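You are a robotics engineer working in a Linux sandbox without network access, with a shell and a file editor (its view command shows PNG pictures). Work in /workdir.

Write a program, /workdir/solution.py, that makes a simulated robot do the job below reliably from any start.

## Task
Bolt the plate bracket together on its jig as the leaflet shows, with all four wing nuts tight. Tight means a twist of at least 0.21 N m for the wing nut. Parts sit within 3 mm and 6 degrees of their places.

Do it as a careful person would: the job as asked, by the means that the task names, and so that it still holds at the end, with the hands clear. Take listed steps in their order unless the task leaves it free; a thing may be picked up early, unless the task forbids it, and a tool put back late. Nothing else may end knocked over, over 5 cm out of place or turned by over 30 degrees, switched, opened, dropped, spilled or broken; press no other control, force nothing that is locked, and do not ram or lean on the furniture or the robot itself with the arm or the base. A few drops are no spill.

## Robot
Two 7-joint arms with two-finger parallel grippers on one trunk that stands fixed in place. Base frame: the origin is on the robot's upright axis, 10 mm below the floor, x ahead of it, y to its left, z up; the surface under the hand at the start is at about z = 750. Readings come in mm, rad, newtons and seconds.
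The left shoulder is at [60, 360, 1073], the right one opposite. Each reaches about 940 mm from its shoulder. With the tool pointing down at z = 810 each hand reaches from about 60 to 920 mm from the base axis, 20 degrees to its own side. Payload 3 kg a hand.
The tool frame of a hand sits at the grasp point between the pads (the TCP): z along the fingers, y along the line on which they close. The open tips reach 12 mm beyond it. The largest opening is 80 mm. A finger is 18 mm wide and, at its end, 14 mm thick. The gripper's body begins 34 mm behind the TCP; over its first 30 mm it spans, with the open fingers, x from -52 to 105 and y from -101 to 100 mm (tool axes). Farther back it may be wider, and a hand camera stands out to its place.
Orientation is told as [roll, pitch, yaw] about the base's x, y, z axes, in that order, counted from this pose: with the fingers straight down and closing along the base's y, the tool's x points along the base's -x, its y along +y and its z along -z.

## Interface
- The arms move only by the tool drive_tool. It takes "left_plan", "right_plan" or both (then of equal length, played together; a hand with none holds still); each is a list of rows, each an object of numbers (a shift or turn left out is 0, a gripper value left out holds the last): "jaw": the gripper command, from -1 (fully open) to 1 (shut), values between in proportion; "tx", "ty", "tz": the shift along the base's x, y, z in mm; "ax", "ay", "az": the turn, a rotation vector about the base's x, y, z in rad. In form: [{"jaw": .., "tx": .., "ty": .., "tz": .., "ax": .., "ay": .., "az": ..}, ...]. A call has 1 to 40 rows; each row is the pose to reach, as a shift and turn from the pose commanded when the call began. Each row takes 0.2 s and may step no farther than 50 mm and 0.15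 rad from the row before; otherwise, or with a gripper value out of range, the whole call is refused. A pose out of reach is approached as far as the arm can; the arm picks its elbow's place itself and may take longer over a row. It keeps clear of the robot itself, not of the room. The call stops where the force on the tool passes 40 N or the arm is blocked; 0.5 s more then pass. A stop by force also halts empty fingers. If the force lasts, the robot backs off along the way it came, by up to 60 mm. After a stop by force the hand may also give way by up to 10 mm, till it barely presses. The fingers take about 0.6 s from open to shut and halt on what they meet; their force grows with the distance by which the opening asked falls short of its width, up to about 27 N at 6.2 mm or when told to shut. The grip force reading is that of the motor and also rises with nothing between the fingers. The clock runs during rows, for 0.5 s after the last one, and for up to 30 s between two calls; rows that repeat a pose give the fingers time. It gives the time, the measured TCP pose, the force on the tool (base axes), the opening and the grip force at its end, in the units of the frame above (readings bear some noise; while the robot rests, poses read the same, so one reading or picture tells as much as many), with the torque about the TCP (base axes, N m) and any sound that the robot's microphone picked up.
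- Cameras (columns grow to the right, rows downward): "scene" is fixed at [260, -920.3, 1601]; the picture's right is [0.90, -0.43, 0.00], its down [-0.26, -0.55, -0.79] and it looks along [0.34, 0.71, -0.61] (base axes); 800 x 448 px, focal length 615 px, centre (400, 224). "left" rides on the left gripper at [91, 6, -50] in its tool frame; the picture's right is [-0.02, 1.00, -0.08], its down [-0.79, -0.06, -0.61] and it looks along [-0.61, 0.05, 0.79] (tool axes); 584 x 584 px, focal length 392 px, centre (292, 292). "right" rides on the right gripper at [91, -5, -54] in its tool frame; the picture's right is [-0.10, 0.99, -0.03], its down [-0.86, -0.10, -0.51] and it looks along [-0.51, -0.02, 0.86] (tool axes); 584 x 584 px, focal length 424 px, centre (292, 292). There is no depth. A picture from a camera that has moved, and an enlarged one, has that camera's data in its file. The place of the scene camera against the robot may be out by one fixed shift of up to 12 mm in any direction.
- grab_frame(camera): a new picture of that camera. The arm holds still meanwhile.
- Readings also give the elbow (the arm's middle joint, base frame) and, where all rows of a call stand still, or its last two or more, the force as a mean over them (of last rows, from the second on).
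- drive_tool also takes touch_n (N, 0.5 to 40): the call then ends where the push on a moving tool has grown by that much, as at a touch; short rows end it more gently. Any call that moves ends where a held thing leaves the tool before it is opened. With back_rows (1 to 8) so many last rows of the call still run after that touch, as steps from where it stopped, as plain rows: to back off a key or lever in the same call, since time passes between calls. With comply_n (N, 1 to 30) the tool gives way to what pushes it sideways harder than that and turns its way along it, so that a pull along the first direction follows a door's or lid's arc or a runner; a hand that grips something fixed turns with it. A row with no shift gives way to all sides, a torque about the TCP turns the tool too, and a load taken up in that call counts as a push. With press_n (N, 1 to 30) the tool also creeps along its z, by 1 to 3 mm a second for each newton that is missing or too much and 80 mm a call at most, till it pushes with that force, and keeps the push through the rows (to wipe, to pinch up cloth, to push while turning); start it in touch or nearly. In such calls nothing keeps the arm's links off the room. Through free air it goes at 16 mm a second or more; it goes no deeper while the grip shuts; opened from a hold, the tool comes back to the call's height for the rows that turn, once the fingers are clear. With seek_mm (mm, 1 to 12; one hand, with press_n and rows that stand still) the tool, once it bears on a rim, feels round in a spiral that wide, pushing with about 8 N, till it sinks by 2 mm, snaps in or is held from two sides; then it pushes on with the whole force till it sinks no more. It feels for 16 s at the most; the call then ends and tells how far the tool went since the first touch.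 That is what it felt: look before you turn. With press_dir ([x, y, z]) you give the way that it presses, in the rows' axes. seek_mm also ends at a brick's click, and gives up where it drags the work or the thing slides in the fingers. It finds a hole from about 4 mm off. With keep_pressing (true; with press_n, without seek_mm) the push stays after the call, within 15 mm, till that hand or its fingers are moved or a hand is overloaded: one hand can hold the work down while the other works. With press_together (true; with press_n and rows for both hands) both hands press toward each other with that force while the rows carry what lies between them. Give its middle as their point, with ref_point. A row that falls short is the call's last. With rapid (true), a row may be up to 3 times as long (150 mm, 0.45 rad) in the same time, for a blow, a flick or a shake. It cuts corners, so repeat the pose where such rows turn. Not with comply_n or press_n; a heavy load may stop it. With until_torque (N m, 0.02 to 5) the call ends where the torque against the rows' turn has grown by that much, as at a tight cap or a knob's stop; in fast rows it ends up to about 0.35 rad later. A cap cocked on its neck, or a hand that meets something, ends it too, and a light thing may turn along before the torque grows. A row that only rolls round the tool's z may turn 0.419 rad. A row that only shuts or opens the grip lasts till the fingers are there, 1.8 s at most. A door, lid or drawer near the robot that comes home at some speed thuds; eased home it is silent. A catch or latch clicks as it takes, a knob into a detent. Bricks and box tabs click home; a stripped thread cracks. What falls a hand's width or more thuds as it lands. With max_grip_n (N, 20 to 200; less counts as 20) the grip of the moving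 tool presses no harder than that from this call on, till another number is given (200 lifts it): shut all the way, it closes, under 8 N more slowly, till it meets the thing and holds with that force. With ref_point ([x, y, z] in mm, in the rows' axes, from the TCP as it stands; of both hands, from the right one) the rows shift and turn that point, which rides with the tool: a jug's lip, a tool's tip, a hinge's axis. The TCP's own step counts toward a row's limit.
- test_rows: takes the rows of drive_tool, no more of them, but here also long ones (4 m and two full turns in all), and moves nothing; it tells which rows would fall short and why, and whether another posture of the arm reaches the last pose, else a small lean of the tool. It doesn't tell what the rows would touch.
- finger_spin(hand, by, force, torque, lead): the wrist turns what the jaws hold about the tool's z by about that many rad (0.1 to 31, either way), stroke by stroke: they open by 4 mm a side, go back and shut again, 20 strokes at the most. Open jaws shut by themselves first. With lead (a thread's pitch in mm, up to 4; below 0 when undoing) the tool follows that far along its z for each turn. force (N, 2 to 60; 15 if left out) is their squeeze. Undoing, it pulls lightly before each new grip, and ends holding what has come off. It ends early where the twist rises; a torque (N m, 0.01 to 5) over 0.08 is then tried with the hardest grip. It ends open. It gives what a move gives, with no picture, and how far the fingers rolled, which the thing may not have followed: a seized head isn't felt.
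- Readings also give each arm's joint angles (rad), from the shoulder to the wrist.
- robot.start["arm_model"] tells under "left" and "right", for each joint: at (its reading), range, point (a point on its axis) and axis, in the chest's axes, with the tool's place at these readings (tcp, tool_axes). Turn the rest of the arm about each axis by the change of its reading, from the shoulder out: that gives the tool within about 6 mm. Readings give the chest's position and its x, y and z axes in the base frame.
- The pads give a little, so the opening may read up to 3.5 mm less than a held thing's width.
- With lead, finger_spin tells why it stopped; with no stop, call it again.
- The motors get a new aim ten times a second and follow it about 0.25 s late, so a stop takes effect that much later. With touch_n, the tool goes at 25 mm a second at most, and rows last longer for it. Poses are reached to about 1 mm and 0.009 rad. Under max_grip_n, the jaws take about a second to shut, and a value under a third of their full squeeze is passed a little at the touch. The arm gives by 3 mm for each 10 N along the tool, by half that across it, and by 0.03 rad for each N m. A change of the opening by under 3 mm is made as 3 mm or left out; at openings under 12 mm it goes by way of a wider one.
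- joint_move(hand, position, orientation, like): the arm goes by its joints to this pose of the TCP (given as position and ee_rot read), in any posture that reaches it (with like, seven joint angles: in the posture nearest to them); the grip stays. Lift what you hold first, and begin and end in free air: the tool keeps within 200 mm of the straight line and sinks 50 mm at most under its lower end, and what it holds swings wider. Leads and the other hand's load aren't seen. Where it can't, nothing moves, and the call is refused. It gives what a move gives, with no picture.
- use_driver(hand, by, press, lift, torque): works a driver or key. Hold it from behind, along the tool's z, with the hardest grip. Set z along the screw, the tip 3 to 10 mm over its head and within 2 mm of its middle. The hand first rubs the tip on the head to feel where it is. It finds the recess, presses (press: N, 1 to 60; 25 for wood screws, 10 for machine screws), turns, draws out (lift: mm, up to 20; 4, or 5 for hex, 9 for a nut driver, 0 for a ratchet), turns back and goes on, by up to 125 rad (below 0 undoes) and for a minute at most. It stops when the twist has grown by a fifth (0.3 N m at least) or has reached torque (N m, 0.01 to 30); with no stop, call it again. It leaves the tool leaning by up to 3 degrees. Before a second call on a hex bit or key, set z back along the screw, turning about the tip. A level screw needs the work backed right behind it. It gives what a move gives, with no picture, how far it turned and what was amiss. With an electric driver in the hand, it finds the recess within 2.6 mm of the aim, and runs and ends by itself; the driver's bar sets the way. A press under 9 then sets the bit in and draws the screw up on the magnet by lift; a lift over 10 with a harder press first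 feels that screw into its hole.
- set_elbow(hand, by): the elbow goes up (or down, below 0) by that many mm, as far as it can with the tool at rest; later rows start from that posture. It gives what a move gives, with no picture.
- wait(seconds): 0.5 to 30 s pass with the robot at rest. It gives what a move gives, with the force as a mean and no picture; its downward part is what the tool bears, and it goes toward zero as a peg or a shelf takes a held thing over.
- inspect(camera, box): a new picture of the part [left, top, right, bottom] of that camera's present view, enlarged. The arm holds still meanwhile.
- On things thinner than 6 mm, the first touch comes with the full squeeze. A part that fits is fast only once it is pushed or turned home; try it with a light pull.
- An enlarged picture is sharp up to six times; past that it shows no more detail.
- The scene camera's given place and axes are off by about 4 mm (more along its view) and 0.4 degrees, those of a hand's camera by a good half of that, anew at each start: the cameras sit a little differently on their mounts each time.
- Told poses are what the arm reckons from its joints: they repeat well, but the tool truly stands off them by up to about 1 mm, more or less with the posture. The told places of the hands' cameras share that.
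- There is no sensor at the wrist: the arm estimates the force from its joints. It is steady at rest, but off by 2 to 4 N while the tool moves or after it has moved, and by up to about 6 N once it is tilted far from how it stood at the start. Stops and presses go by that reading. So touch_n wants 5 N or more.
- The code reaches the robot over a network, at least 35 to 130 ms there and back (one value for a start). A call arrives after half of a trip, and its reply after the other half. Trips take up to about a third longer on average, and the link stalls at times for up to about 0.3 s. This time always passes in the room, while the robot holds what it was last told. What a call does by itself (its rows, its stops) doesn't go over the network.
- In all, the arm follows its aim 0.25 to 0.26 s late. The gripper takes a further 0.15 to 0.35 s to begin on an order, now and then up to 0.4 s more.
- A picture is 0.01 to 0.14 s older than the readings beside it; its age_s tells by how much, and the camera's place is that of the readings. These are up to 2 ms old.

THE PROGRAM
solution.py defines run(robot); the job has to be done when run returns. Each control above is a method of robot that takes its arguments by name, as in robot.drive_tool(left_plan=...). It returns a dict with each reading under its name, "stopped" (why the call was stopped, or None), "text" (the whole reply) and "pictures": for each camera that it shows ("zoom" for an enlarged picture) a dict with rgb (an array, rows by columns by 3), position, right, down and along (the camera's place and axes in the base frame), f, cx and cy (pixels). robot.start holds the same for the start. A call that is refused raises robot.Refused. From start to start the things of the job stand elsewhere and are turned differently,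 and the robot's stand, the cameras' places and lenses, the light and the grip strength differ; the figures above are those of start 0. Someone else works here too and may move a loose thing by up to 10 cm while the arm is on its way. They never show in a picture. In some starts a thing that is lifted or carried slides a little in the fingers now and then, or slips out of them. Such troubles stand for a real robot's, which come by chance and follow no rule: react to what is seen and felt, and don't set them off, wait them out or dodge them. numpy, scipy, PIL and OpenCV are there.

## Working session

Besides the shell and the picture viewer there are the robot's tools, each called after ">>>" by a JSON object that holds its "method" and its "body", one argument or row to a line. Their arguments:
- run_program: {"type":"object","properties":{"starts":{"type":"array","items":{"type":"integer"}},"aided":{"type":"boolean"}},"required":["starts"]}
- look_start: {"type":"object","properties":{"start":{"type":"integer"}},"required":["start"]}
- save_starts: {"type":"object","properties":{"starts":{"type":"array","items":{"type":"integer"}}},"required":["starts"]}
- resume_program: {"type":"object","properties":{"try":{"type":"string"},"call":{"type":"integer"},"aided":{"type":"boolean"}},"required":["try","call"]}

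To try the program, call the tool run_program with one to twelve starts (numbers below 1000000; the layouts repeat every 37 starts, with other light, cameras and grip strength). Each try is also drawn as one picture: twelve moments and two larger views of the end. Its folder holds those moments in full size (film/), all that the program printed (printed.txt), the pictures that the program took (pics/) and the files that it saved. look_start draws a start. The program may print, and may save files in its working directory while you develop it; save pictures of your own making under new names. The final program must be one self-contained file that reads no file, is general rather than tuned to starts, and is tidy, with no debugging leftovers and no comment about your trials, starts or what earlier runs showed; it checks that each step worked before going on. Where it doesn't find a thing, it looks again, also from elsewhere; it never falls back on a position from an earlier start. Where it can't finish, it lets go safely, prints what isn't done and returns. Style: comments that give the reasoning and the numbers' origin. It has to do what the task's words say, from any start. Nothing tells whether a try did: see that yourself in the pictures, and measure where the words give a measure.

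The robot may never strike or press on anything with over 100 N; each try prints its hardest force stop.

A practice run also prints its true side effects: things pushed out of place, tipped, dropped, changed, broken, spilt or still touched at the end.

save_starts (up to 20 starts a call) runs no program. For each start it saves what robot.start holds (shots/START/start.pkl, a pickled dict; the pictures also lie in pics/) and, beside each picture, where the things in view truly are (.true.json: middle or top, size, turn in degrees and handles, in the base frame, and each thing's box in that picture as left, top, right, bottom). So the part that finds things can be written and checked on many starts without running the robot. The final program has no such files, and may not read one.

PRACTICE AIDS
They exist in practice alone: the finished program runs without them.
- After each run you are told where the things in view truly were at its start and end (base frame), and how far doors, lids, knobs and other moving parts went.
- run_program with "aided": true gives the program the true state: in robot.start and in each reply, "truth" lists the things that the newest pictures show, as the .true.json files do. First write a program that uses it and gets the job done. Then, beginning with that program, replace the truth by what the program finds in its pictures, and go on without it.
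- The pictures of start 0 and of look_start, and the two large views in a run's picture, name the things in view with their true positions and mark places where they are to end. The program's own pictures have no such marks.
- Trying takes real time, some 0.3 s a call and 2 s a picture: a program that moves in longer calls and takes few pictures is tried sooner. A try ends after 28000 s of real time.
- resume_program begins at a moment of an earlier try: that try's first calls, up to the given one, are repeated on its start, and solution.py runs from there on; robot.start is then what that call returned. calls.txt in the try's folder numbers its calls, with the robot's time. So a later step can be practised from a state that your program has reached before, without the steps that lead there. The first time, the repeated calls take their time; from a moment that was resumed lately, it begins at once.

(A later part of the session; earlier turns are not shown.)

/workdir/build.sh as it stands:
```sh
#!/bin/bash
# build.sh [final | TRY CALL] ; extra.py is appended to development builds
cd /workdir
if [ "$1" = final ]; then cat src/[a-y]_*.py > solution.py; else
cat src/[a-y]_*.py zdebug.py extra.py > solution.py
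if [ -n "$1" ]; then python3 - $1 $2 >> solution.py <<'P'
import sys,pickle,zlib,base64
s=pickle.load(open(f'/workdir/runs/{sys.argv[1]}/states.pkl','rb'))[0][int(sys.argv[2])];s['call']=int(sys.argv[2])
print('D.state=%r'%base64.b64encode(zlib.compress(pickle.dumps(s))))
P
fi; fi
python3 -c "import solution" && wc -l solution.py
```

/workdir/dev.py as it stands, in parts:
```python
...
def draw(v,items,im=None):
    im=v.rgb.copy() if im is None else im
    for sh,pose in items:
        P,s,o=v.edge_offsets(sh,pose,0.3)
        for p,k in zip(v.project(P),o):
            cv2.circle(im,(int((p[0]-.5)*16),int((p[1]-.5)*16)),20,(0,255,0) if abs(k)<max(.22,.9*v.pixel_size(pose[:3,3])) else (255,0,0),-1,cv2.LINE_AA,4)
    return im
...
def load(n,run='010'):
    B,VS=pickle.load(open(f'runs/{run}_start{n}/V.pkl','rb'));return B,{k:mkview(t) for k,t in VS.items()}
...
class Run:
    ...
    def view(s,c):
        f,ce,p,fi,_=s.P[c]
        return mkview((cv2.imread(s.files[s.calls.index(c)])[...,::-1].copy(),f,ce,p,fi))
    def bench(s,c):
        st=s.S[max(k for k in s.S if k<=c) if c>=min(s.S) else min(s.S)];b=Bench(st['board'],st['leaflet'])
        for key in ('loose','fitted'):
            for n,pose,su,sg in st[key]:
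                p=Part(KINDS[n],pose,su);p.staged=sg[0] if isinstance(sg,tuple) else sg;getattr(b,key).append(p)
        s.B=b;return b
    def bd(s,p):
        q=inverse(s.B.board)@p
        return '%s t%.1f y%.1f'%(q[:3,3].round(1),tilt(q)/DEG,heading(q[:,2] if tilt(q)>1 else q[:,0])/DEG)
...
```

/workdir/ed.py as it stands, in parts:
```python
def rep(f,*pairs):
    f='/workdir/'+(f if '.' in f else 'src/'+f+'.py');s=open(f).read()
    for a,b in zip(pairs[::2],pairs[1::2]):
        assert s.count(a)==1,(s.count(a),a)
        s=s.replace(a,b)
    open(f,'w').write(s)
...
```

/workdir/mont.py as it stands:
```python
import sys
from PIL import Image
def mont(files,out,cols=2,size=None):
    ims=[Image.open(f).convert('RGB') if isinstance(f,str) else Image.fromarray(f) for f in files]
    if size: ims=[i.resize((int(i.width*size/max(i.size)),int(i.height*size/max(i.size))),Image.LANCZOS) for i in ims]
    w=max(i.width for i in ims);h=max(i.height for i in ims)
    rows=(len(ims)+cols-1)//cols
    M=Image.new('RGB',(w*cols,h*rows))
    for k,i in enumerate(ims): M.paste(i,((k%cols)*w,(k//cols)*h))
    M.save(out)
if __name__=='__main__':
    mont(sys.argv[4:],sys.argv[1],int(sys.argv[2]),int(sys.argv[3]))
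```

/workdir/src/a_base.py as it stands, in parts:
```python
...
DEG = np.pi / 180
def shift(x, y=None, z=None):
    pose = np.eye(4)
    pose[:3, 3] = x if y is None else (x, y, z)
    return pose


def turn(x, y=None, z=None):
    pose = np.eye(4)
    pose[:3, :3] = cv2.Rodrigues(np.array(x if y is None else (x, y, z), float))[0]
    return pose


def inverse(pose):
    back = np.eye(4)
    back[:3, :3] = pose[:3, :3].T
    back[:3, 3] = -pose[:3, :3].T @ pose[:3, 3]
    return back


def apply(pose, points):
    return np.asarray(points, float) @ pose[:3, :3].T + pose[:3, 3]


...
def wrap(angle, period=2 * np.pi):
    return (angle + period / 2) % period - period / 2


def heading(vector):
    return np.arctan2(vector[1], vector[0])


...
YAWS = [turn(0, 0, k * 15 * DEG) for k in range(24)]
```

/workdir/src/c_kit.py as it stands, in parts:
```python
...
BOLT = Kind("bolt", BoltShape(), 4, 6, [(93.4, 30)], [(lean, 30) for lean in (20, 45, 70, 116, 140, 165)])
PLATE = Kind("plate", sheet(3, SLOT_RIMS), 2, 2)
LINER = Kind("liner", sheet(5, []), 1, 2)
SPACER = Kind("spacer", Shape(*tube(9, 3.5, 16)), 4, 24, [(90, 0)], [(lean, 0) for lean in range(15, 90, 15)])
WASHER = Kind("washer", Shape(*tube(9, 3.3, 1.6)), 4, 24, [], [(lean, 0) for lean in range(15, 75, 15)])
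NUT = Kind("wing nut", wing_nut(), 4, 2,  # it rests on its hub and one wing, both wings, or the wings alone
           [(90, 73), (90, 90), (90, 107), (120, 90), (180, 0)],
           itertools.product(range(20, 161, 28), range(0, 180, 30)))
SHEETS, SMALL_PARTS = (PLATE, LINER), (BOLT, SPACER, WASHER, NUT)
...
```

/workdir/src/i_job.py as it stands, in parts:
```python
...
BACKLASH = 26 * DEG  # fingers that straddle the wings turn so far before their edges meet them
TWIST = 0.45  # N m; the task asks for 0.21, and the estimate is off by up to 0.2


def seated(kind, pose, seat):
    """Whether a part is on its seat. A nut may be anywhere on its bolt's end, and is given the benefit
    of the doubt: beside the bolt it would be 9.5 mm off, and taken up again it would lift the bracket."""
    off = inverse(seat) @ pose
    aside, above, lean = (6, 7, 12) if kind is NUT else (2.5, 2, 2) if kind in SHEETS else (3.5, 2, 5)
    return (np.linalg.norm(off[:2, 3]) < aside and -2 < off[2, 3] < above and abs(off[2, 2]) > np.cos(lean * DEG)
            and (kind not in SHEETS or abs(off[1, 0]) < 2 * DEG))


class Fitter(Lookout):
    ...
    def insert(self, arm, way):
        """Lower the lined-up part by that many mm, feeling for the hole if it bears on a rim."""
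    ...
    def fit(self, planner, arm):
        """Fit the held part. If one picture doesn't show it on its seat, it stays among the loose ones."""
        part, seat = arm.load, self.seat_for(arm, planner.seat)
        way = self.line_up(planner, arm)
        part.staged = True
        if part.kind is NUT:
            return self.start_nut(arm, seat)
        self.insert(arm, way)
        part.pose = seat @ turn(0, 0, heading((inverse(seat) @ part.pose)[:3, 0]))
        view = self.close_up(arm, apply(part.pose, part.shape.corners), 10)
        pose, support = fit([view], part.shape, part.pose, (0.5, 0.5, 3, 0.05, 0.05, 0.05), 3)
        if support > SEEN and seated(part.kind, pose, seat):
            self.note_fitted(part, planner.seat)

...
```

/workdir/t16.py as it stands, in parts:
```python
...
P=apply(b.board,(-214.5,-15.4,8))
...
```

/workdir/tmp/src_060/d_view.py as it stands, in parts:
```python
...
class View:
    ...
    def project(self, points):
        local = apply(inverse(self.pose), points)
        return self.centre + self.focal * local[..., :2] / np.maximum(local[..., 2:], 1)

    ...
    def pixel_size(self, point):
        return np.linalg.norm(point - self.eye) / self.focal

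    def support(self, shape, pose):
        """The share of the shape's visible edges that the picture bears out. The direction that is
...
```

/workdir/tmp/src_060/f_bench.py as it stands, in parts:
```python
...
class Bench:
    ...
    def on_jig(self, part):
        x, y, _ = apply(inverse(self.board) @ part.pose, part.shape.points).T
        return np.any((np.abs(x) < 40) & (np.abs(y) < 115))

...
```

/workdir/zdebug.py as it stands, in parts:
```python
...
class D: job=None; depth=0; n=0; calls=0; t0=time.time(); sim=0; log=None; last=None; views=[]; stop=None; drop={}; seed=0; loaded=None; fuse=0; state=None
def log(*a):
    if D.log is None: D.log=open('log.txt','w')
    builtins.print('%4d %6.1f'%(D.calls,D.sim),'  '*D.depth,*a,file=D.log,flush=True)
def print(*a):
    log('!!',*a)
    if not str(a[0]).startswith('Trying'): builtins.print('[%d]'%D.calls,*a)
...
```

```bash
cd /workdir && cat src/h_look.py
```

```text
# ---------------------------------------------------------------------------
# Moving about and looking. One arm works while the other waits aside.
# ---------------------------------------------------------------------------

class Lookout:
    def __init__(self, robot):
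        self.arms = [Arm(robot, "left"), Arm(robot, "right")]
        self.out = set(self.arms)  # the arms that aren't parked
        self.surveyed = collections.defaultdict(list)  # for each tile of the table, where it was seen from
        # Until the jig is found, only the table's height is known (the task gives it to 10 mm).
        self.bench = Bench(shift(700, 0, 765), shift(1000, 0, 765))

    def nearest_arm(self, point):
        return min(self.arms, key=lambda arm: np.linalg.norm(point - arm.shoulder) - 150 * (arm in self.out))

    def aloft(self, arm, pose):
        """The pose, raised till the hand and its load clear all things by 6 mm."""
        relief = arm.skyline if arm.load else self.bench.overhead
        return shift(0, 0, max(0, 6 - relief.clearance(apply(pose, arm.outline()), 10))) @ pose

    def travel(self, arm, goal, opening=None):
        """Go to above a pose, turning the way that keeps the wrist within its range."""
        for other in self.out - {arm}:
            self.park(other)
        self.cruise(arm, goal, opening)
        if not arm.reached(arm.aim) or arm.twisted:
            self.park(arm)
            self.cruise(arm, goal, opening)
            if not arm.reached(arm.aim):
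                raise Setback(f"the {arm.side} arm fell short of a pose")

    def cruise(self, arm, goal, opening=None):
        def leg(start, end):  # each a point, a lean and a roll
            way = end - start
            swing = np.linalg.norm(way[3:] + (0, 0, 0, arm.bearing(end[:3]) - arm.bearing(start[:3])))
            rows = int(1 + max(np.linalg.norm(way[:3]) / 40, swing / 0.125))
            poses = [arm.posed(step[:3], step[3:6], step[6]) for step in np.linspace(start, end, 2 * rows + 1)]
            # The arm cuts corners, so it rises a row and a half ahead of what it has to clear.
            lifts = maximum_filter1d([(self.aloft(arm, pose) - pose)[2, 3] for pose in poses], 7)
            ending = [self.aloft(arm, poses[-1])] if lifts[-1] > 0.5 else []
            return [shift(0, 0, lift) @ pose for lift, pose in zip(lifts[::2], poses[::2])] + ending

        self.out.add(arm)
        here, there = (np.r_[self.aloft(arm, pose)[:3, 3], np.append(*arm.attitude(pose))] for pose in (arm.aim, goal))
        path = leg(here, there)
        if not all(np.isfinite(arm.strain(pose)) for pose in path[1:-1]):  # try standing the hand up midway
            midway = (here + there) / 2 * (1, 1, 1, 0, 0, 0, 1)
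            path = min(path, leg(here, midway) + leg(midway, there)[1:],
                       key=lambda poses: sum(np.isinf(arm.strain(pose)) for pose in poses))
        if stopped := arm.drive(path, opening, rest=2):
            raise Setback(f"the {arm.side} arm was stopped on its way: {stopped}")

    def park(self, arm):
        """Go aside and up. There a twisted arm has room to swing back."""
        x, y, _ = arm.shoulder
        pose = arm.posed(np.array([x + 380, 1.6 * y, self.bench.level + 260]))
        self.cruise(arm, pose)
        if not arm.reached(pose):  # caught at its joints' limits, it comes free only in small steps of the joints
            for joints in np.linspace(arm.joints, arm.easy_posture, 8)[1:]:
                arm.swing(self.aloft(arm, arm.tool_at(joints)), joints)
            self.cruise(arm, pose)
        if not arm.reached(pose):
            raise Setback(f"the {arm.side} arm can't be brought aside")
        if abs(arm.joints[2]) > 0.8:
            arm.swing(pose, arm.easy_posture)
        self.out.discard(arm)

    def viewpoints(self, arm, point, depth, leans=(0, 15, 30), angles=(15, 30, 42)):
        """Poses of the tool, with costs, whose camera sees a point that lies the depth
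        beyond the TCP. The tool leans outward; the angles are those of the line of sight."""
        eye, found = arm.mount[:3, 3], []
        for lean, roll, angle in itertools.product(leans, YAWS[::2], angles):
            pose = (shift(point) @ turn(0, 0, arm.bearing(point)) @ turn(0, -lean * DEG, 0) @ roll @ DOWN
                    @ shift((depth - eye[2]) * np.tan(angle * DEG) - eye[0], 0, -depth))
            cost = arm.strain(pose) + abs(lean) / 50
            if np.isfinite(cost) and self.aloft(arm, pose)[2, 3] < pose[2, 3] + 1:
                found.append((cost, pose))
        return found

    def go_to_see(self, arm, points, depth, earlier=(), part=None, **limits):
        """Go where the camera has the points in free sight, from another side than the earlier eyes."""
        middle = np.mean(points, 0)
        things = [(shape, inverse(pose)) for shape, pose in self.bench.things(self.bench.parts(without=part))
                  if np.linalg.norm(apply(pose, shape.middle) - middle) < shape.radius + 50]
        things.append((BOARD, inverse(self.bench.board)))

        def drawback(option):
            cost, pose = option
            eye = apply(pose, arm.mount[:3, 3])
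            sight = unit(eye - middle)
            hidden = np.any([shape.hides(apply(back, points), apply(back, eye)) for shape, back in things], 0)
            apart = min([np.arccos(min(1, sight @ unit(other - middle))) for other in earlier], default=np.pi)
            return (cost + arm.effort(pose) / 4 + 6 * hidden.mean() + np.interp(sight[2], (0.5, 0.8), (2, 0))
                    + np.interp(apart / DEG, (0, 25, 40), (6, 1, 0)))

        options = self.viewpoints(arm, middle, depth, **limits) or self.viewpoints(arm, middle, 2 * depth, **limits)
        if not options:
            raise Setback(f"the {arm.side} camera can't be brought to see a place")
        self.travel(arm, min(options, key=drawback)[1], None if arm.load else 70)

    def close_up(self, arm, points, margin, part=None):
        """An enlarged picture that knows which of the fitted bolts and nuts block it."""
        view = arm.look(points, margin)
        view.screens += [(other.shape, other.pose) for other in self.bench.fitted
                         if other.kind in (BOLT, NUT) and other is not part]
        return view

    def measure(self, arm, shape, guess, doubt, part=None):
        """A thing's pose from two close views, or None if it isn't within 8 mm of the guess."""
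        eyes, good = [], []
        while len(good) < 2:
            if len(eyes) == len(good) + 2 + bool(good):
                return None
            middle = apply(guess, shape.middle)
            # One view leaves the distance open: the next is searched along that line of sight.
            earlier = good[0].eye if good else part and part.eye
            shifts = [] if good else [grid(8, 0.8)]
            if earlier is not None:
                shifts.append(np.outer(np.arange(-25, 25, 0.5), unit(earlier - middle)))
            self.go_to_see(arm, (apply(guess, shape.corners[::4]) + middle) / 2 + 2 * UP, 95 + shape.radius, eyes, part)
            views = good + [self.close_up(arm, apply(guess, shape.corners), 16, part)]
            eyes.append(views[-1].eye)
            guesses = [about(middle, turn(0, 0, share * doubt[5] + end)) @ guess for share in (0, -0.5, 0.5, -1, 1)
                       for end in (0, np.pi)[:1 + shape.ragged(guess)]]  # a bolt's ends are easily mistaken
            leeway = np.multiply(doubt, (1, 1, 1 if good else 0.3, 1, 1, 1))
            pose, support = search(views, shape, guesses, np.vstack(shifts), leeway)
            if part and FAINT < support < SURE:
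                spans = (0.15,) if part.kind.rests_level(guess) and support > SEEN else (0.5, 0.15)
                pose, support = tumble(views, shape, pose, leeway, spans)
            if support > SEEN and views[-1].support(shape, pose) > SEEN:
                guess, good = pose, views
        return fit(good, shape, guess, doubt, 1)[0]

    def locate(self, arm, part):
        """Measure where a loose part lies. If it is gone, it is struck off the list."""
        lean = 0.03 if tilt(part.pose) < 3 * DEG else 0.2
        doubt = (3, 3, 3, lean, lean, 0.03 if part.kind in SHEETS else 0.2)
        pose, part.eye = self.measure(arm, part.shape, part.pose, doubt, part), None
        if pose is None or not self.bench.settle(part, pose):
            self.bench.strike(part)
            raise Setback(f"no {part.kind.name} is where one was seen")

    def calibrate(self, arm, shape, guess):
        """Correct the camera's mount by six views of a landmark; gives the middle of its top."""
        point = apply(guess, shape.middle)
        options = [pose for cost, pose in self.viewpoints(arm, point, 120, (-25, -10, 5, 20, 35)) if cost < 1.4]

        def difference(one, other):  # leans count most: only they show the error along the tool
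            return (np.linalg.norm(one[:3, 0] - other[:3, 0]) + 2.5 * np.linalg.norm(one[:3, 2] - other[:3, 2])
                    + np.linalg.norm(apply(inverse(one), point) - apply(inverse(other), point)) / 200)

        chosen = sorted(options, key=arm.effort)[:1]
        while 0 < len(chosen) < 6:
            chosen.append(max(options, key=lambda pose: min(difference(pose, other) for other in chosen)))
        views, sightings = [], []
        for pose in sorted(chosen, key=lambda pose: arm.attitude(pose)[1]):
            self.travel(arm, pose, 70)
            view = arm.look(point, 34)
            pose, support = search([view], shape, [guess], grid(20, 0.8), (5, 5, 2, 0.001, 0.001, 0.03))
            if support > SEEN:
                views.append(view)
                sightings.append(pose)
        if len(views) < 4:
            raise Setback(f"the {arm.side} camera didn't find its landmark")
        correction, point, misses = calibrate(views, shape, sightings)
        if np.median(np.abs(misses)) > 0.3:
            raise Setback(f"the {arm.side} camera's views of its landmark disagree")
        arm.correction = arm.correction @ correction
        return point

    def find_jig(self, arm):
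        """The board's rough pose, looked for all over the table and from several places."""
        doubt = (8, 8, 4, 0.002, 0.002, 0.1)
        for x, y in ((540, 150), (540, -50), (540, 350), (440, 150), (680, 150)):
            self.travel(arm, shift(x, y, self.bench.level + 320) @ DOWN, 80)
            view = arm.look((x + 200, y, self.bench.level), 1000)
            guesses = [shift(x + 180, y, z) @ turn(0, 0, yaw * DEG) for yaw in range(-16, 17, 2) for z in (742, 756)]
            pose, support = search([view], JIG, guesses, grid(260, 4), doubt, 3, 6)
            if support > 0.6:
                return pose
        raise Setback("the jig wasn't found")

    def find_bench(self):
        """Find the board and the leaflet, calibrate both cameras and measure the sockets."""
        left, right = self.arms
        board = self.find_jig(left)
        self.bench = Bench(board, board @ shift(110, 0, TABLE))  # the leaflet at its nearest: at the board's edge
        socket = shift(0, min(STATIONS, key=lambda y: np.linalg.norm(apply(board, (0, y, 0)) - left.shoulder)), 0)
        board[:3, 3] += self.calibrate(left, SOCKET, board @ socket) - apply(board @ socket, SOCKET_TOP * UP)
        for y in (0, 100, -60):
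            self.travel(left, board @ shift(-140, y, 330) @ turn(0, -8 * DEG, 0) @ DOWN, 80)
            view = left.look(apply(board, (150, 0, 0)), 1000)
            board, _ = fit([view], JIG, board, (2, 2, 0.05, 1e-5, 1e-5, 0.1), 3)
            guesses = [board @ shift(200, 0, TABLE) @ turn(0, 0, yaw * DEG) for yaw in np.arange(-30, 30, 1.5)]
            pose, support = search([view], LEAFLET, guesses, grid(150, 3), (8, 8, 1, 0.002, 0.002, 0.1), 3)
            self.bench = Bench(board, pose if support > SEEN else board @ shift(110, 0, TABLE))
            if support > SEEN:
                break
        self.measure_sockets(left)
        self.survey(SHEETS, apply(board, (0, 250, 0)))
        self.calibrate(right, WOOD_RING, board @ WOOD_RINGS[-1])
        self.measure_sockets(right)

    def measure_sockets(self, arm):
        """Each arm misjudges its pose by up to 1 mm, so each measures the sockets that it can reach."""
        for y in STATIONS:
            guess = self.bench.board @ shift(0, y, 0)
            distances = {other: np.linalg.norm((guess[:3, 3] - other.shoulder)[:2]) for other in self.arms}
            if arm.side == "left" or distances[arm] <= max(790, min(distances.values())):
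                arm.stations[y] = self.measure(arm, SOCKET, guess, (3, 3, 1, 1e-5, 1e-5, 0.003))
                if arm.stations[y] is None:
                    raise Setback("a socket wasn't found")
        self.go_to_see(arm, apply(self.bench.board, JIG.corners[4:8]), 290, angles=(24,))
        arm.overview = arm.aim
        arm.jig_seen = self.see_jig(arm)

    def see_jig(self, arm):
        """The jig's pose from the arm's overview; the last one seen, if too much of it is covered."""
        board = self.bench.board
        view = arm.look(board[:3, 3], 200)
        view.screens += [(part.shape, part.pose) for part in self.bench.parts()]
        for reach, yaws in ((6, (0,)), (110, range(-20, 21, 2))):
            pose, support = search([view], JIG, [board @ turn(0, 0, yaw * DEG) for yaw in yaws], grid(reach, 2),
                                   (5, 5, 4, 1e-5, 1e-5, 0.05), 2)
            if support > 0.6:  # the lens errs by up to 1 %, which the fit takes for distance
                return placed(pose, view.on_level(view.project(pose[:3, 3]), self.bench.level))
        if arm.jig_seen is None:
            raise Setback("the jig wasn't seen")
        return arm.jig_seen

    def check_jig(self, arm):
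        """The board lies loose on the table, and a finger that catches on it moves it. Follow any
        move that is more than the 1 mm by which the arm's posture alone can change the view."""
        self.travel(arm, arm.overview, 70)
        motion = self.see_jig(arm) @ inverse(arm.jig_seen)
        corners = apply(self.bench.board, JIG.corners)
        if np.linalg.norm(apply(motion, corners) - corners, axis=1).max() > 1.5:
            self.bench.lay_board(motion @ self.bench.board)
            for part in self.bench.parts():
                part.pose = motion @ part.pose
            for each in self.arms:
                each.jig_seen = motion @ each.jig_seen
                each.stations = {y: motion @ pose for y, pose in each.stations.items()}

    def survey(self, kinds, near):
        """Look over the board and the table round it, tile by tile outward from a point,
        till no part of these kinds is missing. Each survey looks from another side."""
        bench, small = self.bench, kinds is SMALL_PARTS
        half = 75 if small else 150
        middles = ([(x, y, 0) for x in (-190, -45, 100) for y in np.arange(-504, 505, 144)] if small
                   else [(-70, y, 0) for y in (250, 0, -250)])
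        middles.sort(key=lambda middle: np.linalg.norm(apply(bench.board, middle) - near)
                     + 500 * (abs(middle[1]) > 400))  # those past the board's ends come last
        examined = []
        for middle in middles:
            if not bench.missing(kinds):
                return
            tile = apply(bench.board, middle + grid(half, half))
            arm = self.nearest_arm(tile[4])
            try:
                self.go_to_see(arm, tile + 30 * UP, 240 if small else 340, self.surveyed[middle][-2:], angles=(24,))
            except Setback:
                continue
            view = arm.look(tile, 15 if small else 50)
            self.surveyed[middle].append(view.eye)
            for part in self.examine(arm, view, examined) if small else self.sheets_in(view, tile[4]):
                with contextlib.suppress(Setback):
                    self.locate(arm, part)

    def sheets_in(self, view, place):
        """Note the plates and the liner in a view. Gives the doubtful ones."""
        doubtful = []
        while self.bench.missing(SHEETS) and (part := self.bench.identify_sheet(view, place)):
            self.bench.loose.append(part)
            doubtful += [] if part.certain else [part]
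        return doubtful

    def examine(self, arm, view, examined):
        """Note the washers on the pegs, and enlarge each other place that may hold a part. Gives the doubtful ones."""
        bench, doubtful = self.bench, []
        for peg in PEGS if bench.missing([WASHER]) else ():
            guess = bench.board @ peg @ shift(0, 0, PEG_TOP)
            if view.shows(apply(guess, WASHER.shape.corners)).all():
                pose, support = search([view], WASHER.shape, [guess], grid(4, 1), (3, 3, 0.5, 0.01, 0.01, 0.01))
                if support > SEEN:
                    bench.add(Part(WASHER, pose, support, view.eye))
        kinds = [kind for kind in SMALL_PARTS if sum(part.kind is kind for part in bench.fitted) < kind.count]
        while (doubtful or bench.missing(kinds)) and (place := bench.clue(view, examined)) is not None:
            examined.append(place)
            close_up = self.close_up(arm, place, 40)
            if part := bench.identify(close_up, place, kinds):
                bench.add(part)
                if not part.certain and part in bench.loose:
                    doubtful.append(part)
        return doubtful
```

```bash
cd /workdir && ls runs | awk -F_ '{print $1}' | sort | uniq -c | tail -12; df -h . | tail -1; cat > tmp/t.py <<'E'
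import sys,re; sys.path.insert(0,'/workdir')
from dev import *
rows=[]
for d in sorted(glob.glob('runs/060_*')+glob.glob('runs/059_*')+glob.glob('runs/058_*')+glob.glob('runs/057_*')):
    if not os.path.exists(d+'/states.pkl'): continue
    R=Run(os.path.basename(d))
    if len(R.files)!=len(R.calls): print('skip',d);continue
    kind=None
    for l in open(d+'/log.txt'):
        w=l.split()
        if len(w)<4: continue
        if w[2]=='choose':
            kind=w[3]
            if kind!='bolt': break
        if w[2]=='move' and len(w)>5: mk=w[5]
        if kind=='bolt' and w[2] in('check_hold','fit') and w[3]=='->' and mk=='bolt':
            c=int(w[0])
            if c not in R.P: continue
            v=R.view(c);R.bench(c)
            p=max(R.P[c][4],key=lambda p:v.support(BOLT.shape,p))
            s0=v.support(BOLT.shape,p)
            up=0 if w[2]=='check_hold' else 2
            t=time.time()
            alts=[fit([v],BOLT.shape,p@shift(0,0,up)@turn(0,0,y*DEG),(.4,.4,.5 if not up else 1.5,.02,.03,.1),1) for y in (-15,15,30)]
            q,s=max(alts,key=lambda e:e[1])
            y=wrap(heading((inverse(p)@q)[:3,0]),np.pi/3)/DEG
            rows.append((w[2],s-s0,d[5:],c,s0,s,y,(inverse(p)@q)[2,3],time.time()-t))
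pickle.dump(rows,open('tmp/rows.pkl','wb'))
for k in('check_hold','fit'):
    r=sorted([e for e in rows if e[0]==k],key=lambda e:-e[1]);print(k,len(r))
    for e in r[:14]: print(' %.2f %s %d s0 %.2f s %.2f yaw %.0f dz %.1f t %.2f'%e[1:])
    r=[e for e in r if abs(e[6])>7];print('turned',len(r))
    for e in r[:10]: print(' %.2f %s %d s0 %.2f s %.2f yaw %.0f dz %.1f t %.2f'%e[1:])
E
time python3 tmp/t.py
```

```text
      1 049
      1 050
      1 051
     10 052
      1 053
      1 054
      1 055
      8 056
      1 057
      1 058
      8 059
      8 060
/dev/vda        252G   18G   64G  22% /
skip runs/057_start270
skip runs/058_start270
check_hold 103
 0.07 060_start333 221 s0 0.68 s 0.75 yaw 11 dz -0.0 t 0.04
 0.06 059_start296 292 s0 0.65 s 0.72 yaw -16 dz 0.0 t 0.03
 0.06 060_start340 174 s0 0.64 s 0.70 yaw 18 dz 0.1 t 0.04
 0.06 059_start304 281 s0 0.66 s 0.72 yaw 9 dz 0.3 t 0.05
 0.04 060_start333 242 s0 0.65 s 0.70 yaw 11 dz -0.1 t 0.04
 0.04 059_start296 174 s0 0.69 s 0.74 yaw 8 dz 0.0 t 0.03
 0.04 059_start299 324 s0 0.66 s 0.71 yaw -8 dz 0.0 t 0.05
 0.04 060_start346 381 s0 0.65 s 0.70 yaw -11 dz 0.1 t 0.04
 0.04 059_start304 598 s0 0.67 s 0.71 yaw -30 dz 0.1 t 0.04
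 0.04 060_start333 202 s0 0.66 s 0.70 yaw 7 dz -0.2 t 0.04
 0.04 059_start298 130 s0 0.68 s 0.71 yaw 11 dz 0.4 t 0.04
 0.03 060_start335 154 s0 0.70 s 0.73 yaw 13 dz 0.3 t 0.04
 0.02 059_start307 120 s0 0.69 s 0.71 yaw -7 dz 0.0 t 0.04
 0.02 059_start306 127 s0 0.70 s 0.72 yaw 8 dz 0.2 t 0.05
turned 99
 0.07 060_start333 221 s0 0.68 s 0.75 yaw 11 dz -0.0 t 0.04
 0.06 059_start296 292 s0 0.65 s 0.72 yaw -16 dz 0.0 t 0.03
 0.06 060_start340 174 s0 0.64 s 0.70 yaw 18 dz 0.1 t 0.04
 0.06 059_start304 281 s0 0.66 s 0.72 yaw 9 dz 0.3 t 0.05
 0.04 060_start333 242 s0 0.65 s 0.70 yaw 11 dz -0.1 t 0.04
 0.04 059_start296 174 s0 0.69 s 0.74 yaw 8 dz 0.0 t 0.03
 0.04 059_start299 324 s0 0.66 s 0.71 yaw -8 dz 0.0 t 0.05
 0.04 060_start346 381 s0 0.65 s 0.70 yaw -11 dz 0.1 t 0.04
 0.04 059_start304 598 s0 0.67 s 0.71 yaw -30 dz 0.1 t 0.04
 0.04 060_start333 202 s0 0.66 s 0.70 yaw 7 dz -0.2 t 0.04
fit 64
 0.29 060_start340 183 s0 0.53 s 0.81 yaw 17 dz 3.0 t 0.04
 0.19 060_start341 181 s0 0.40 s 0.59 yaw -13 dz 2.5 t 0.04
 -0.00 060_start344 197 s0 0.72 s 0.72 yaw -12 dz 1.3 t 0.04
 -0.05 060_start344 176 s0 0.74 s 0.69 yaw 14 dz 0.8 t 0.04
 -0.05 059_start307 166 s0 0.87 s 0.82 yaw 11 dz 1.0 t 0.04
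 -0.08 060_start340 140 s0 0.87 s 0.79 yaw 9 dz 1.0 t 0.04
 -0.09 059_start309 142 s0 0.68 s 0.59 yaw -12 dz 1.5 t 0.05
 -0.10 059_start307 144 s0 0.83 s 0.73 yaw -30 dz 0.8 t 0.04
 -0.11 059_start303 175 s0 0.70 s 0.60 yaw -15 dz 0.9 t 0.05
 -0.11 059_start303 135 s0 0.88 s 0.77 yaw 10 dz 0.9 t 0.04
 -0.13 059_start296 159 s0 0.51 s 0.39 yaw -28 dz 1.6 t 0.04
 -0.13 060_start335 159 s0 0.70 s 0.56 yaw -13 dz 0.9 t 0.05
 -0.15 060_start340 116 s0 0.56 s 0.40 yaw -15 dz 1.8 t 0.04
 -0.16 059_start307 125 s0 0.71 s 0.55 yaw 15 dz 2.2 t 0.05
turned 64
 0.29 060_start340 183 s0 0.53 s 0.81 yaw 17 dz 3.0 t 0.04
 0.19 060_start341 181 s0 0.40 s 0.59 yaw -13 dz 2.5 t 0.04
 -0.00 060_start344 197 s0 0.72 s 0.72 yaw -12 dz 1.3 t 0.04
 -0.05 060_start344 176 s0 0.74 s 0.69 yaw 14 dz 0.8 t 0.04
 -0.05 059_start307 166 s0 0.87 s 0.82 yaw 11 dz 1.0 t 0.04
 -0.08 060_start340 140 s0 0.87 s 0.79 yaw 9 dz 1.0 t 0.04
 -0.09 059_start309 142 s0 0.68 s 0.59 yaw -12 dz 1.5 t 0.05
 -0.10 059_start307 144 s0 0.83 s 0.73 yaw -30 dz 0.8 t 0.04
 -0.11 059_start303 175 s0 0.70 s 0.60 yaw -15 dz 0.9 t 0.05
 -0.11 059_start303 135 s0 0.88 s 0.77 yaw 10 dz 0.9 t 0.04
real	0m22.394s
user	0m33.307s
sys	0m0.689s
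```

```bash
cd /workdir && W=150 ./lg 060 341 168 222; echo; W=150 ./lg 060 333 196 250 | grep -v -e move -e ' \. '
```

```text
170 lower -> -0.1 R [-69.6 -398.1 27.86] lean6 roll12
173 pick -> w 4.6 hold [3.2 -0.0 36.57]
176 check_hold -> [-0.2 -0.0 -0.32] [0.1 -2.6 -0.16] [0.66]
177 line_up -> part at [0.2 91.0 23.45] t0.2 y60.4 [0.66, 0.71]
178 lower -> 2.4 R [0.0 91.1 52.53] lean3 roll-5
181 fit -> ['[-0.5 89.6 17.17] t0.6 y60.5'] [0.4]
181 choose bolt [90. 17.8]
186 measure -> left [-0.3 90.1 18.84] t0.3 y58.1 [0.76]
186 note_fitted -> bolt 4 real 408
186 choose plate [0. 21.6]
186 move -> fit plate at [-41.0 308.3 13.34] t0.3 y107.9 cost 0.0 grip 0.0 L [-41.1 308.3 19.71] lean0 roll11
186 move -> fit plate at [-134.5 0.1 12.77] t0.7 y179.7 cost 0.0 grip 0.0 R [-134.5 0.1 18.96] lean0 roll41
191 measure -> right [-135.1 -0.2 13.28] t0.1 y179.7 [0.76]
191 move -> fit plate at [-135.1 -0.2 13.28] t0.1 y179.7 cost 0.0 grip 0.0 R [-135.1 -0.2 19.73] lean0 roll41
195 lower -> 0.2 R [-135.1 -0.2 19.73] lean0 roll41
198 pick -> w 54.7 hold [0.4 0. 6.75]
200 check_hold -> [-0.7 -0.1 -1.81] [0.2 0.2 -0. ] [0.76]
201 line_up -> part at [-0.6 -0.2 59.37] t0.2 y-179.8 [0.76]
202 lower -> 0.9 R [-0.6 -0.3 26.93] lean0 roll49
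205 note_fitted -> plate 5 real 437
205 fit -> ['[-0.6 -0.1 22.81] t0.4 y-179.8'] [0.93]
205 choose liner [0. 24.6]
205 move -> fit liner at [-36.9 206.3 11.01] t1.1 y100.4 cost 0.6 grip 0.0 L [-36.9 206.3 21.32] lean0 roll14
210 measure -> left [-37.1 204.7 14.29] t0.2 y100.6 [0.83]
210 move -> fit liner at [-37.1 204.7 14.29] t0.2 y100.6 cost 0.5 grip 0.0 L [-37.1 204.7 24.71] lean0 roll14
214 lower -> 0.2 L [-37.1 204.7 24.71] lean0 roll14
217 pick -> w 55.2 hold [0.0 0.0 10.64]
219 check_hold -> [0.0 0.2 0.24] [-0.2 -0.2 -0.26] [0.68]
220 line_up -> part at [-0.5 0.1 59.03] t0.1 y-0.0 [0.68]
221 lower -> 0.1 L [-0.5 0.0 38.18] lean1 roll-69

196 lower -> 0.0 L [-181.4 161.2 36.98] lean6 roll-30
199 pick -> w 4.8 hold [3.1 -0.0 36.87]
202 check_hold -> [0.1 0.2 0.4] [-0.2 0.2 0.12] [0.66]
203 line_up -> part at [-0.8 30.0 23.49] t0.1 y60.3 [0.66, 0.76]
204 lower -> 2.1 L [-1.8 30.6 52.98] lean6 roll-4
207 note_fitted -> bolt 3 real 441
207 fit -> ['[-1.0 30.3 17.49] t0.3 y60.0'] [0.73]
207 choose bolt [90. 17.8]
212 measure -> right [72.8 -305.6 0.07] t0.2 y32.2 [0.87]
216 lower -> 0.6 R [72.4 -305.8 37. ] lean6 roll-6
219 pick -> w 4.6 hold [4.2 0.0 37.34]
221 check_hold -> [-0.0 -0.1 0.29] [0.2 -0.3 0.8 ] [0.68]
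223 lower -> 0.2 R [-159.7 -159.7 38.36] lean6 roll-24
226 identify -> [-159.2 -160.1 20.14] bolt [-159.6 -159.8 0.28] t0.6 y30.4 []
226 choose bolt [90. 17.8]
232 measure -> left [-159.1 -159.4 0.05] t0.0 y31.2 [0.83]
236 lower -> 0.6 L [-159.1 -158.8 36.98] lean6 roll-50
239 pick -> w 4.6 hold [3.2 -0.0 37.46]
242 check_hold -> [0.0 0.0 0.35] [0.2 -1.0 0.28] [0.65]
243 line_up -> part at [-1.4 90.4 23.76] t0.2 y119.8 [0.65, 0.66]
244 lower -> 2.0 L [-1.9 90.2 53.76] lean5 roll17
247 note_fitted -> bolt 4 real 495
247 fit -> ['[-1.2 90.2 17.6 ] t0.6 y119.9'] [0.76]
247 choose plate [0. 21.6]
```

```bash
cd /workdir && cat > tmp/t.py <<'E'
import sys; sys.path.insert(0,'/workdir')
from dev import *
R=Run('060_start341');b=R.bench(181)
cs=[c for c in R.calls if 181<=c<=186];print(cs)
V=[R.view(c) for c in cs];p=R.P[186][4][0]
for dz in (0,2):
  for y in range(-30,30,6):
    q,s=fit(V[1:],BOLT.shape,shift(0,0,dz)@p@turn(0,0,y*DEG),(3,3,3,.03,.03,.2),1);print(dz,y,R.bd(q),'%.2f'%s)
ims=[]
for v in V:
    ce=v.project(apply(p,(0,0,5)));h=int(15/v.pixel_size(p[:3,3]))
    ims.append(np.vstack([cv2.resize(cv2.getRectSubPix(im,(2*h,2*h),tuple(map(float,ce))),(330,330)) for im in (v.rgb,draw(v,[(BOLT.shape,p)]))]))
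cv2.imwrite('tmp/m.jpg',np.hstack(ims)[...,::-1])
E
python3 tmp/t.py
```

```text
[181, 184, 186]
0 -30 [-0.4 90.1 18.9] t0.3 y25.2 0.68
0 -24 [-0.4 90.1 18.9] t0.4 y37.7 0.67
0 -18 [-0.4 90.1 18.9] t0.3 y45.4 0.65
0 -12 [-0.4 90.2 18.9] t0.3 y51.6 0.70
0 -6 [-0.4 90.2 18.8] t0.2 y57.3 0.74
0 0 [-0.4 90.1 18.8] t0.3 y58.6 0.75
0 6 [-0.4 90.1 18.8] t0.3 y59.1 0.73
0 12 [-0.4 90.2 18.9] t0.3 y63.0 0.75
0 18 [-0.4 90.2 18.9] t0.3 y69.6 0.68
0 24 [-0.4 90.2 18.8] t0.2 y72.5 0.68
2 -30 [-0.4 90.3 19.5] t0.2 y27.6 0.63
2 -24 [-0.3 90.2 20.1] t0.3 y38.7 0.55
2 -18 [-0.4 90.3 19.8] t0.2 y49.9 0.64
2 -12 [-0.4 90.3 20.6] t0.4 y54.6 0.57
2 -6 [-0.4 90.3 20.5] t0.4 y57.4 0.61
2 0 [-0.4 90.3 20.4] t0.4 y58.3 0.60
2 6 [-0.4 90.3 20.7] t0.3 y60.2 0.58
2 12 [-0.4 90.3 19.9] t0.3 y67.1 0.61
2 18 [-0.4 90.3 19.6] t0.2 y69.2 0.70
2 24 [-0.4 90.3 19.6] t0.2 y70.7 0.69
```

View /workdir/tmp/m.jpg

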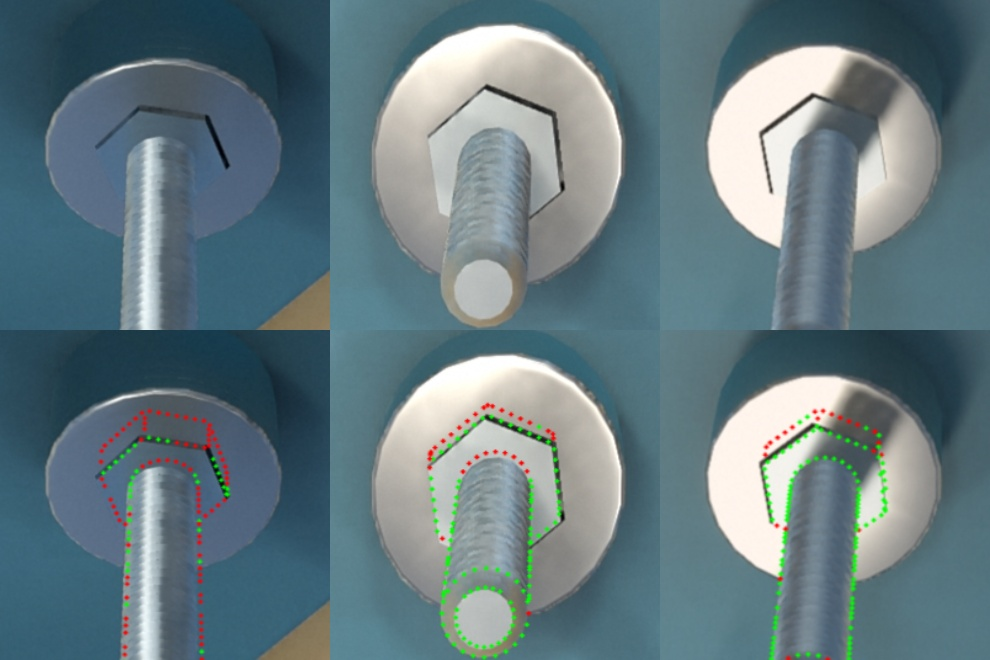

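```bash
cd /workdir && grep -n "def settle(" -A32 src/f_bench.py; cat > tmp/t.py <<'E'
import sys,re; sys.path.insert(0,'/workdir')
from dev import *
rows=[]
for d in sorted(glob.glob('runs/060_*')+glob.glob('runs/059_*')+glob.glob('runs/056_*')+glob.glob('runs/052_*')):
    if not os.path.exists(d+'/states.pkl'): continue
    R=Run(os.path.basename(d))
    if len(R.files)!=len(R.calls): print('skip',d);continue
    kind=None
    for l in open(d+'/log.txt'):
        w=l.split()
        if len(w)<4: continue
        if w[2]=='choose':
            kind=w[3]
            if kind!='bolt': break
        if w[2]=='move' and len(w)>5: mk=w[5]
        if kind=='bolt' and w[2] in('fit',) and w[3]=='->' and mk=='bolt':
            c=int(w[0])
            if c not in R.P: continue
            v=R.view(c);R.bench(c)
            p=R.P[c][4][0]
            s0=v.support(BOLT.shape,p)
            alts=[fit([v],BOLT.shape,p@shift(0,0,3)@turn(0,0,y*DEG),(.5,.5,3,.05,.05,.05),3) for y in (15,30,45)]
            q,s=max(alts,key=lambda e:e[1])
            y=wrap(heading((inverse(p)@q)[:3,0]),np.pi/3)/DEG
            rows.append((w[2],s-s0,d[5:],c,s0,s,y,(inverse(p)@q)[2,3]))
r=sorted(rows,key=lambda e:-e[1]);print(len(r))
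for e in r[:18]: print(' %.2f %s %d s0 %.2f s %.2f yaw %.0f dz %.1f'%e[1:])
E
time python3 tmp/t.py
```

```text
134:    def settle(self, part, pose):
135-        """Note a part's measured pose: either end up if both are alike, and on what
136-        bears it. Gives False if that pose lies sunk in the ground or in a fitted sheet, and so can't be."""
137-        if part.kind not in (BOLT, NUT) and pose[2, 2] < 0:
138-            pose = pose @ about(part.shape.middle, turn(np.pi, 0, 0))
139-        gap = self.ground(part).clearance(apply(pose, part.shape.corners), 0)
140-        part.pose = shift(0, 0, -gap) @ pose if abs(gap) < 2 else pose
141-        points = drawn_in(apply(pose, SHEET_FACE if part.kind in SHEETS else part.shape.corners))
142-        return np.mean(points[:, 2] < self.bare.under(points) - 2.5) < 0.15 and all(
143-            np.linalg.norm(other.middle - apply(pose, part.shape.middle)) > 2.4  # on one another they are 4 mm apart
144-            for other in self.fitted if other.kind in SHEETS)
145-
146-    def add(self, part):
147-        """Note a newly seen part, unless a known one fills its place."""
148-        if not part.among(self.parts()):
149-            self.settle(part, part.pose)
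150-            self.loose.append(part)
151-
152-    def strike(self, part):
153-        """Forget a part that isn't where it was."""
154-        (self.fitted if part in self.fitted else self.loose).remove(part)
155-        self.last_loss, self.searched = part.middle, False
156-
157-    def unexplained(self, view):
158-        """The view without the edges of the known things."""
159-        known, label, lines = np.zeros((3, *view.rgb.shape[:2]), np.uint8)
160-        directions = np.round(view.edge_pixels[1] * 12 / np.pi).astype(int) % 12
161-        for shape, pose in [(BOARD, self.board)] + self.things(self.parts()) + view.screens:
162-            bears = shape in (BOARD, JIG, REST, PLATE.shape, LINER.shape)
163-            view.fill(known, shape.solids[bears:], pose)
164-            if bears:  # a part may lie on these and across their edges: only the edges that run their way are left out
165-                lines |= np.take_along_axis(view.traced(shape, pose, 3.5), directions[None], 0)[0]
166-        view.fill(label, [[LABEL]], self.board)
131
 0.29 060_start340 183 s0 0.53 s 0.81 yaw 17 dz 3.2
 0.21 060_start341 181 s0 0.40 s 0.60 yaw -15 dz 2.7
 0.18 056_start260 113 s0 0.45 s 0.63 yaw 30 dz 2.9
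 0.02 056_start266 140 s0 0.79 s 0.82 yaw 14 dz 1.1
 -0.01 060_start344 176 s0 0.74 s 0.73 yaw 15 dz 0.7
 -0.03 060_start344 197 s0 0.72 s 0.69 yaw 14 dz 1.0
 -0.03 056_start270 180 s0 0.77 s 0.74 yaw 14 dz 1.0
 -0.05 056_start270 161 s0 0.77 s 0.72 yaw -30 dz 0.6
 -0.07 059_start307 166 s0 0.87 s 0.80 yaw 14 dz 0.7
 -0.09 060_start340 140 s0 0.87 s 0.79 yaw -14 dz 1.0
 -0.09 052_start239 147 s0 0.73 s 0.64 yaw 30 dz 0.9
 -0.10 059_start307 144 s0 0.83 s 0.73 yaw 30 dz 0.7
 -0.10 056_start270 138 s0 0.56 s 0.46 yaw -30 dz 3.2
 -0.12 059_start309 142 s0 0.68 s 0.56 yaw 13 dz 1.3
 -0.14 059_start303 135 s0 0.88 s 0.74 yaw 14 dz 0.7
 -0.15 059_start303 175 s0 0.70 s 0.55 yaw 15 dz 1.0
 -0.15 052_start236 298 s0 0.62 s 0.47 yaw -14 dz 2.7
 -0.16 059_start296 159 s0 0.51 s 0.36 yaw 30 dz 2.5
real	0m18.772s
user	0m26.522s
sys	0m0.755s
```

```bash
cd /workdir && cat > tmp/e.py <<'E'
import sys; sys.path.insert(0,'/workdir')
from ed import *
rep('src/i_job.py','''        pose, support = fit([view], part.shape, part.pose, (0.5, 0.5, 3, 0.05, 0.05, 0.05), 3)
''','''        # A bolt that has rolled in the fingers is left turned, with its head on the socket's rim.
        on_rim = [part.pose @ shift(0, 0, 3) @ yaw for yaw in YAWS[1:4] if part.kind is BOLT]
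        pose, support = max((fit([view], part.shape, guess, (0.5, 0.5, 3, 0.05, 0.05, 0.05), 3)
                             for guess in [part.pose] + on_rim), key=lambda result: result[1])
''','''    aside, above, lean = (6, 7, 12) if kind is NUT else (2.5, 2, 2) if kind in SHEETS else (3.5, 2, 5)
''','''    aside, above, lean = (2.5, 2.5, 2) if kind in SHEETS else {BOLT: (3.5, 2, 5), NUT: (6, 7, 12)}.get(kind, (3.5, 3, 5))
''')
rep('src/h_look.py','''        doubt = (3, 3, 3, lean, lean, 0.03 if part.kind in SHEETS else 0.2)
''','''        yaw = 0.03 if part.kind in SHEETS else 0.2
        if part.kind is BOLT and part.upright and self.bench.on_jig(part):
            yaw = 24 * DEG  # five guesses then cover every turn of its head
        doubt = (3, 3, 3, lean, lean, yaw)
''')
E
cat ed.py | head -20; python3 tmp/e.py; awk 'length>120' src/*.py; python3 - <<'E'
import pickle
S=pickle.load(open('/workdir/runs/060_start340/states.pkl','rb'))[0];print(sorted(S)[:10])
E
```

```text
def rep(f,*pairs):
    f='/workdir/'+(f if '.' in f else 'src/'+f+'.py');s=open(f).read()
    for a,b in zip(pairs[::2],pairs[1::2]):
        assert s.count(a)==1,(s.count(a),a)
        s=s.replace(a,b)
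    open(f,'w').write(s)
def cut(f,a,b,new):
    """replace from a up to (not including) b"""
    f='/workdir/'+(f if '.' in f else 'src/'+f+'.py');s=open(f).read()
    assert s.count(a)==1,(s.count(a),a)
    i=s.index(a);j=s.index(b,i+1) if b else len(s)
    open(f,'w').write(s[:i]+new+s[j:])
    aside, above, lean = (2.5, 2.5, 2) if kind in SHEETS else {BOLT: (3.5, 2, 5), NUT: (6, 7, 12)}.get(kind, (3.5, 3, 5))
[77, 97, 116, 140, 159, 183, 201, 219, 223, 242]
```

```bash
cd /workdir && cat > tmp/e.py <<'E'
import sys; sys.path.insert(0,'/workdir')
from ed import *
rep('src/i_job.py','''    aside, above, lean = (2.5, 2.5, 2) if kind in SHEETS else {BOLT: (3.5, 2, 5), NUT: (6, 7, 12)}.get(kind, (3.5, 3, 5))
''','''    aside, above, lean = LEEWAY[kind]
''','''TWIST = 0.45  # N m; the task asks for 0.21, and the estimate is off by up to 0.2
''','''TWIST = 0.45  # N m; the task asks for 0.21, and the estimate is off by up to 0.2
# How far aside and above its seat (mm) a fitted part may be seen, and how far it may lean (degrees).
LEEWAY = {BOLT: (3.5, 2, 5), PLATE: (2.5, 2.5, 2), LINER: (2.5, 2.5, 2),
          SPACER: (3.5, 3, 5), WASHER: (3.5, 3, 5), NUT: (6, 7, 12)}
''')
E
python3 tmp/e.py; cat > extra.py <<'E'
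D.stop=lambda j,k,s: k is LINER or D.sim>900
E
./build.sh 060_start340 159
```

```text
2376 solution.py
```

>>> {"method": "resume_program", "body": {
  "try": "060_start340",
  "call": 159,
  "aided": true
}}

```text
start 340: the program ran to its end; ended at 440 s after 81 calls; force stops 0; side effects: none; picture: runs/061_start340/film.png
truly, at the start (base frame, mm): slim bracket plate middle [662.0, 197.0, 770.0], turned 93.0 degrees; grey felt liner middle [755.0, 397.0, 771.0], turned 157.0 degrees; slim bracket plate middle [762.0, 509.0, 770.0], turned -20.0 degrees; long bolt middle [809.0, -124.0, 774.0], turned 91.0 degrees; white spacer middle [636.0, 22.0, 762.0], turned -73.0 degrees; wide washer middle [717.0, 28.0, 765.0], turned -77.0 degrees; long bolt middle [670.0, -22.0, 774.0], turned -54.0 degrees; white spacer middle [889.0, -108.0, 762.0], turned 101.0 degrees; wide washer middle [717.0, -30.0, 765.0], turned 98.0 degrees; long bolt middle [806.0, -14.0, 774.0], turned 127.0 degrees; white spacer middle [685.0, -171.0, 762.0], turned 26.0 degrees; wide washer middle [718.0, -88.0, 765.0], turned 103.0 degrees; long bolt middle [732.0, -199.0, 765.0], turned -148.0 degrees; white spacer middle [874.0, -166.0, 762.0], turned 121.0 degrees; wide washer middle [718.0, -146.0, 765.0], turned 104.0 degrees; wing nut middle [623.0, -97.0, 761.0], turned -164.0 degrees
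truly, at the end (base frame, mm): slim bracket plate middle [801.0, 199.0, 778.0], turned 91.0 degrees; grey felt liner middle [755.0, 397.0, 771.0], turned 157.0 degrees; slim bracket plate middle [762.0, 509.0, 770.0], turned -20.0 degrees; long bolt middle [800.0, 289.0, 792.0], turned 91.0 degrees; white spacer middle [636.0, 22.0, 762.0], turned -73.0 degrees; wide washer middle [717.0, 28.0, 765.0], turned -77.0 degrees; long bolt middle [801.0, 109.0, 792.0], turned 31.0 degrees; white spacer middle [889.0, -108.0, 762.0], turned 101.0 degrees; wide washer middle [717.0, -30.0, 765.0], turned 98.0 degrees; long bolt middle [801.0, 169.0, 792.0], turned 91.0 degrees; white spacer middle [685.0, -171.0, 762.0], turned 26.0 degrees; wide washer middle [718.0, -88.0, 765.0], turned 103.0 degrees; long bolt middle [800.0, 229.0, 792.0], turned -89.0 degrees; white spacer middle [874.0, -166.0, 762.0], turned 121.0 degrees; wide washer middle [718.0, -146.0, 765.0], turned 104.0 degrees; wing nut middle [625.0, -97.0, 760.0], turned -164.0 degrees
[240] fitted 5 real 264 MB 398
```

```bash
cd /workdir && W=150 ./lg 061 340 160 215 | grep -v -e move; cat > extra.py <<'E'
D.stop=lambda j,k,s: k is LINER or D.sim>900
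_r=restore
def restore(j,s):
    _r(j,s);p=j.bench.fitted.pop();p.seat=None;j.bench.loose.append(p)
E
./build.sh 060_start340 183
```

```text
163 see_jig -> right [2.0 -0.7 0. ] t0.0 y0.2 [0.85]
166 see_jig -> left [1.1 0.8 0. ] t0.0 y-0.0 [0.85]
166 choose bolt [90. 17.8]
170 measure -> left [-140.9 -239.9 0.47] t0.1 y-0.0 [0.86]
174 lower -> -0.0 L [-140.9 -239.8 37.01] lean0 roll-56
177 pick -> w 4.3 hold [-0.5 0. 36.96]
180 check_hold -> [3.0 0.0 -1.06] [0.2 -10.7 3.55] [0.62]
180 !! Trying again: the bolt has slid in the fingers.
183 check_hold -> [-3.7 -0.1 0.88] [-1.8 10.8 14.9 ] [0.81]
186 lower -> -0.5 L [-159.9 161.2 37.27] lean0 roll-90
189 identify -> [-160.1 159.8 19.34] bolt [-159.7 160.9 0.05] t0.2 y36.7 []
191 see_jig -> left [1.0 0.6 0. ] t0.0 y-0.0 [0.84]
191 check_stack 
195 measure -> left [2.0 -89.2 18.54] t0.4 y118.8 [0.87]
199 measure -> left [1.4 -29.3 17.81] t0.1 y-0.8 [0.74]
203 measure -> left [1.1 30.6 18.79] t0.0 y60.1 [0.76]
203 choose bolt [90. 17.8]
207 measure -> left [-159.6 161.2 0.24] t0.1 y37.0 [0.87]
211 lower -> -0.4 L [-159.7 161.3 37.01] lean0 roll-90
214 pick -> w 4.3 hold [-0.1 0.0 36.69]
2379 solution.py
```

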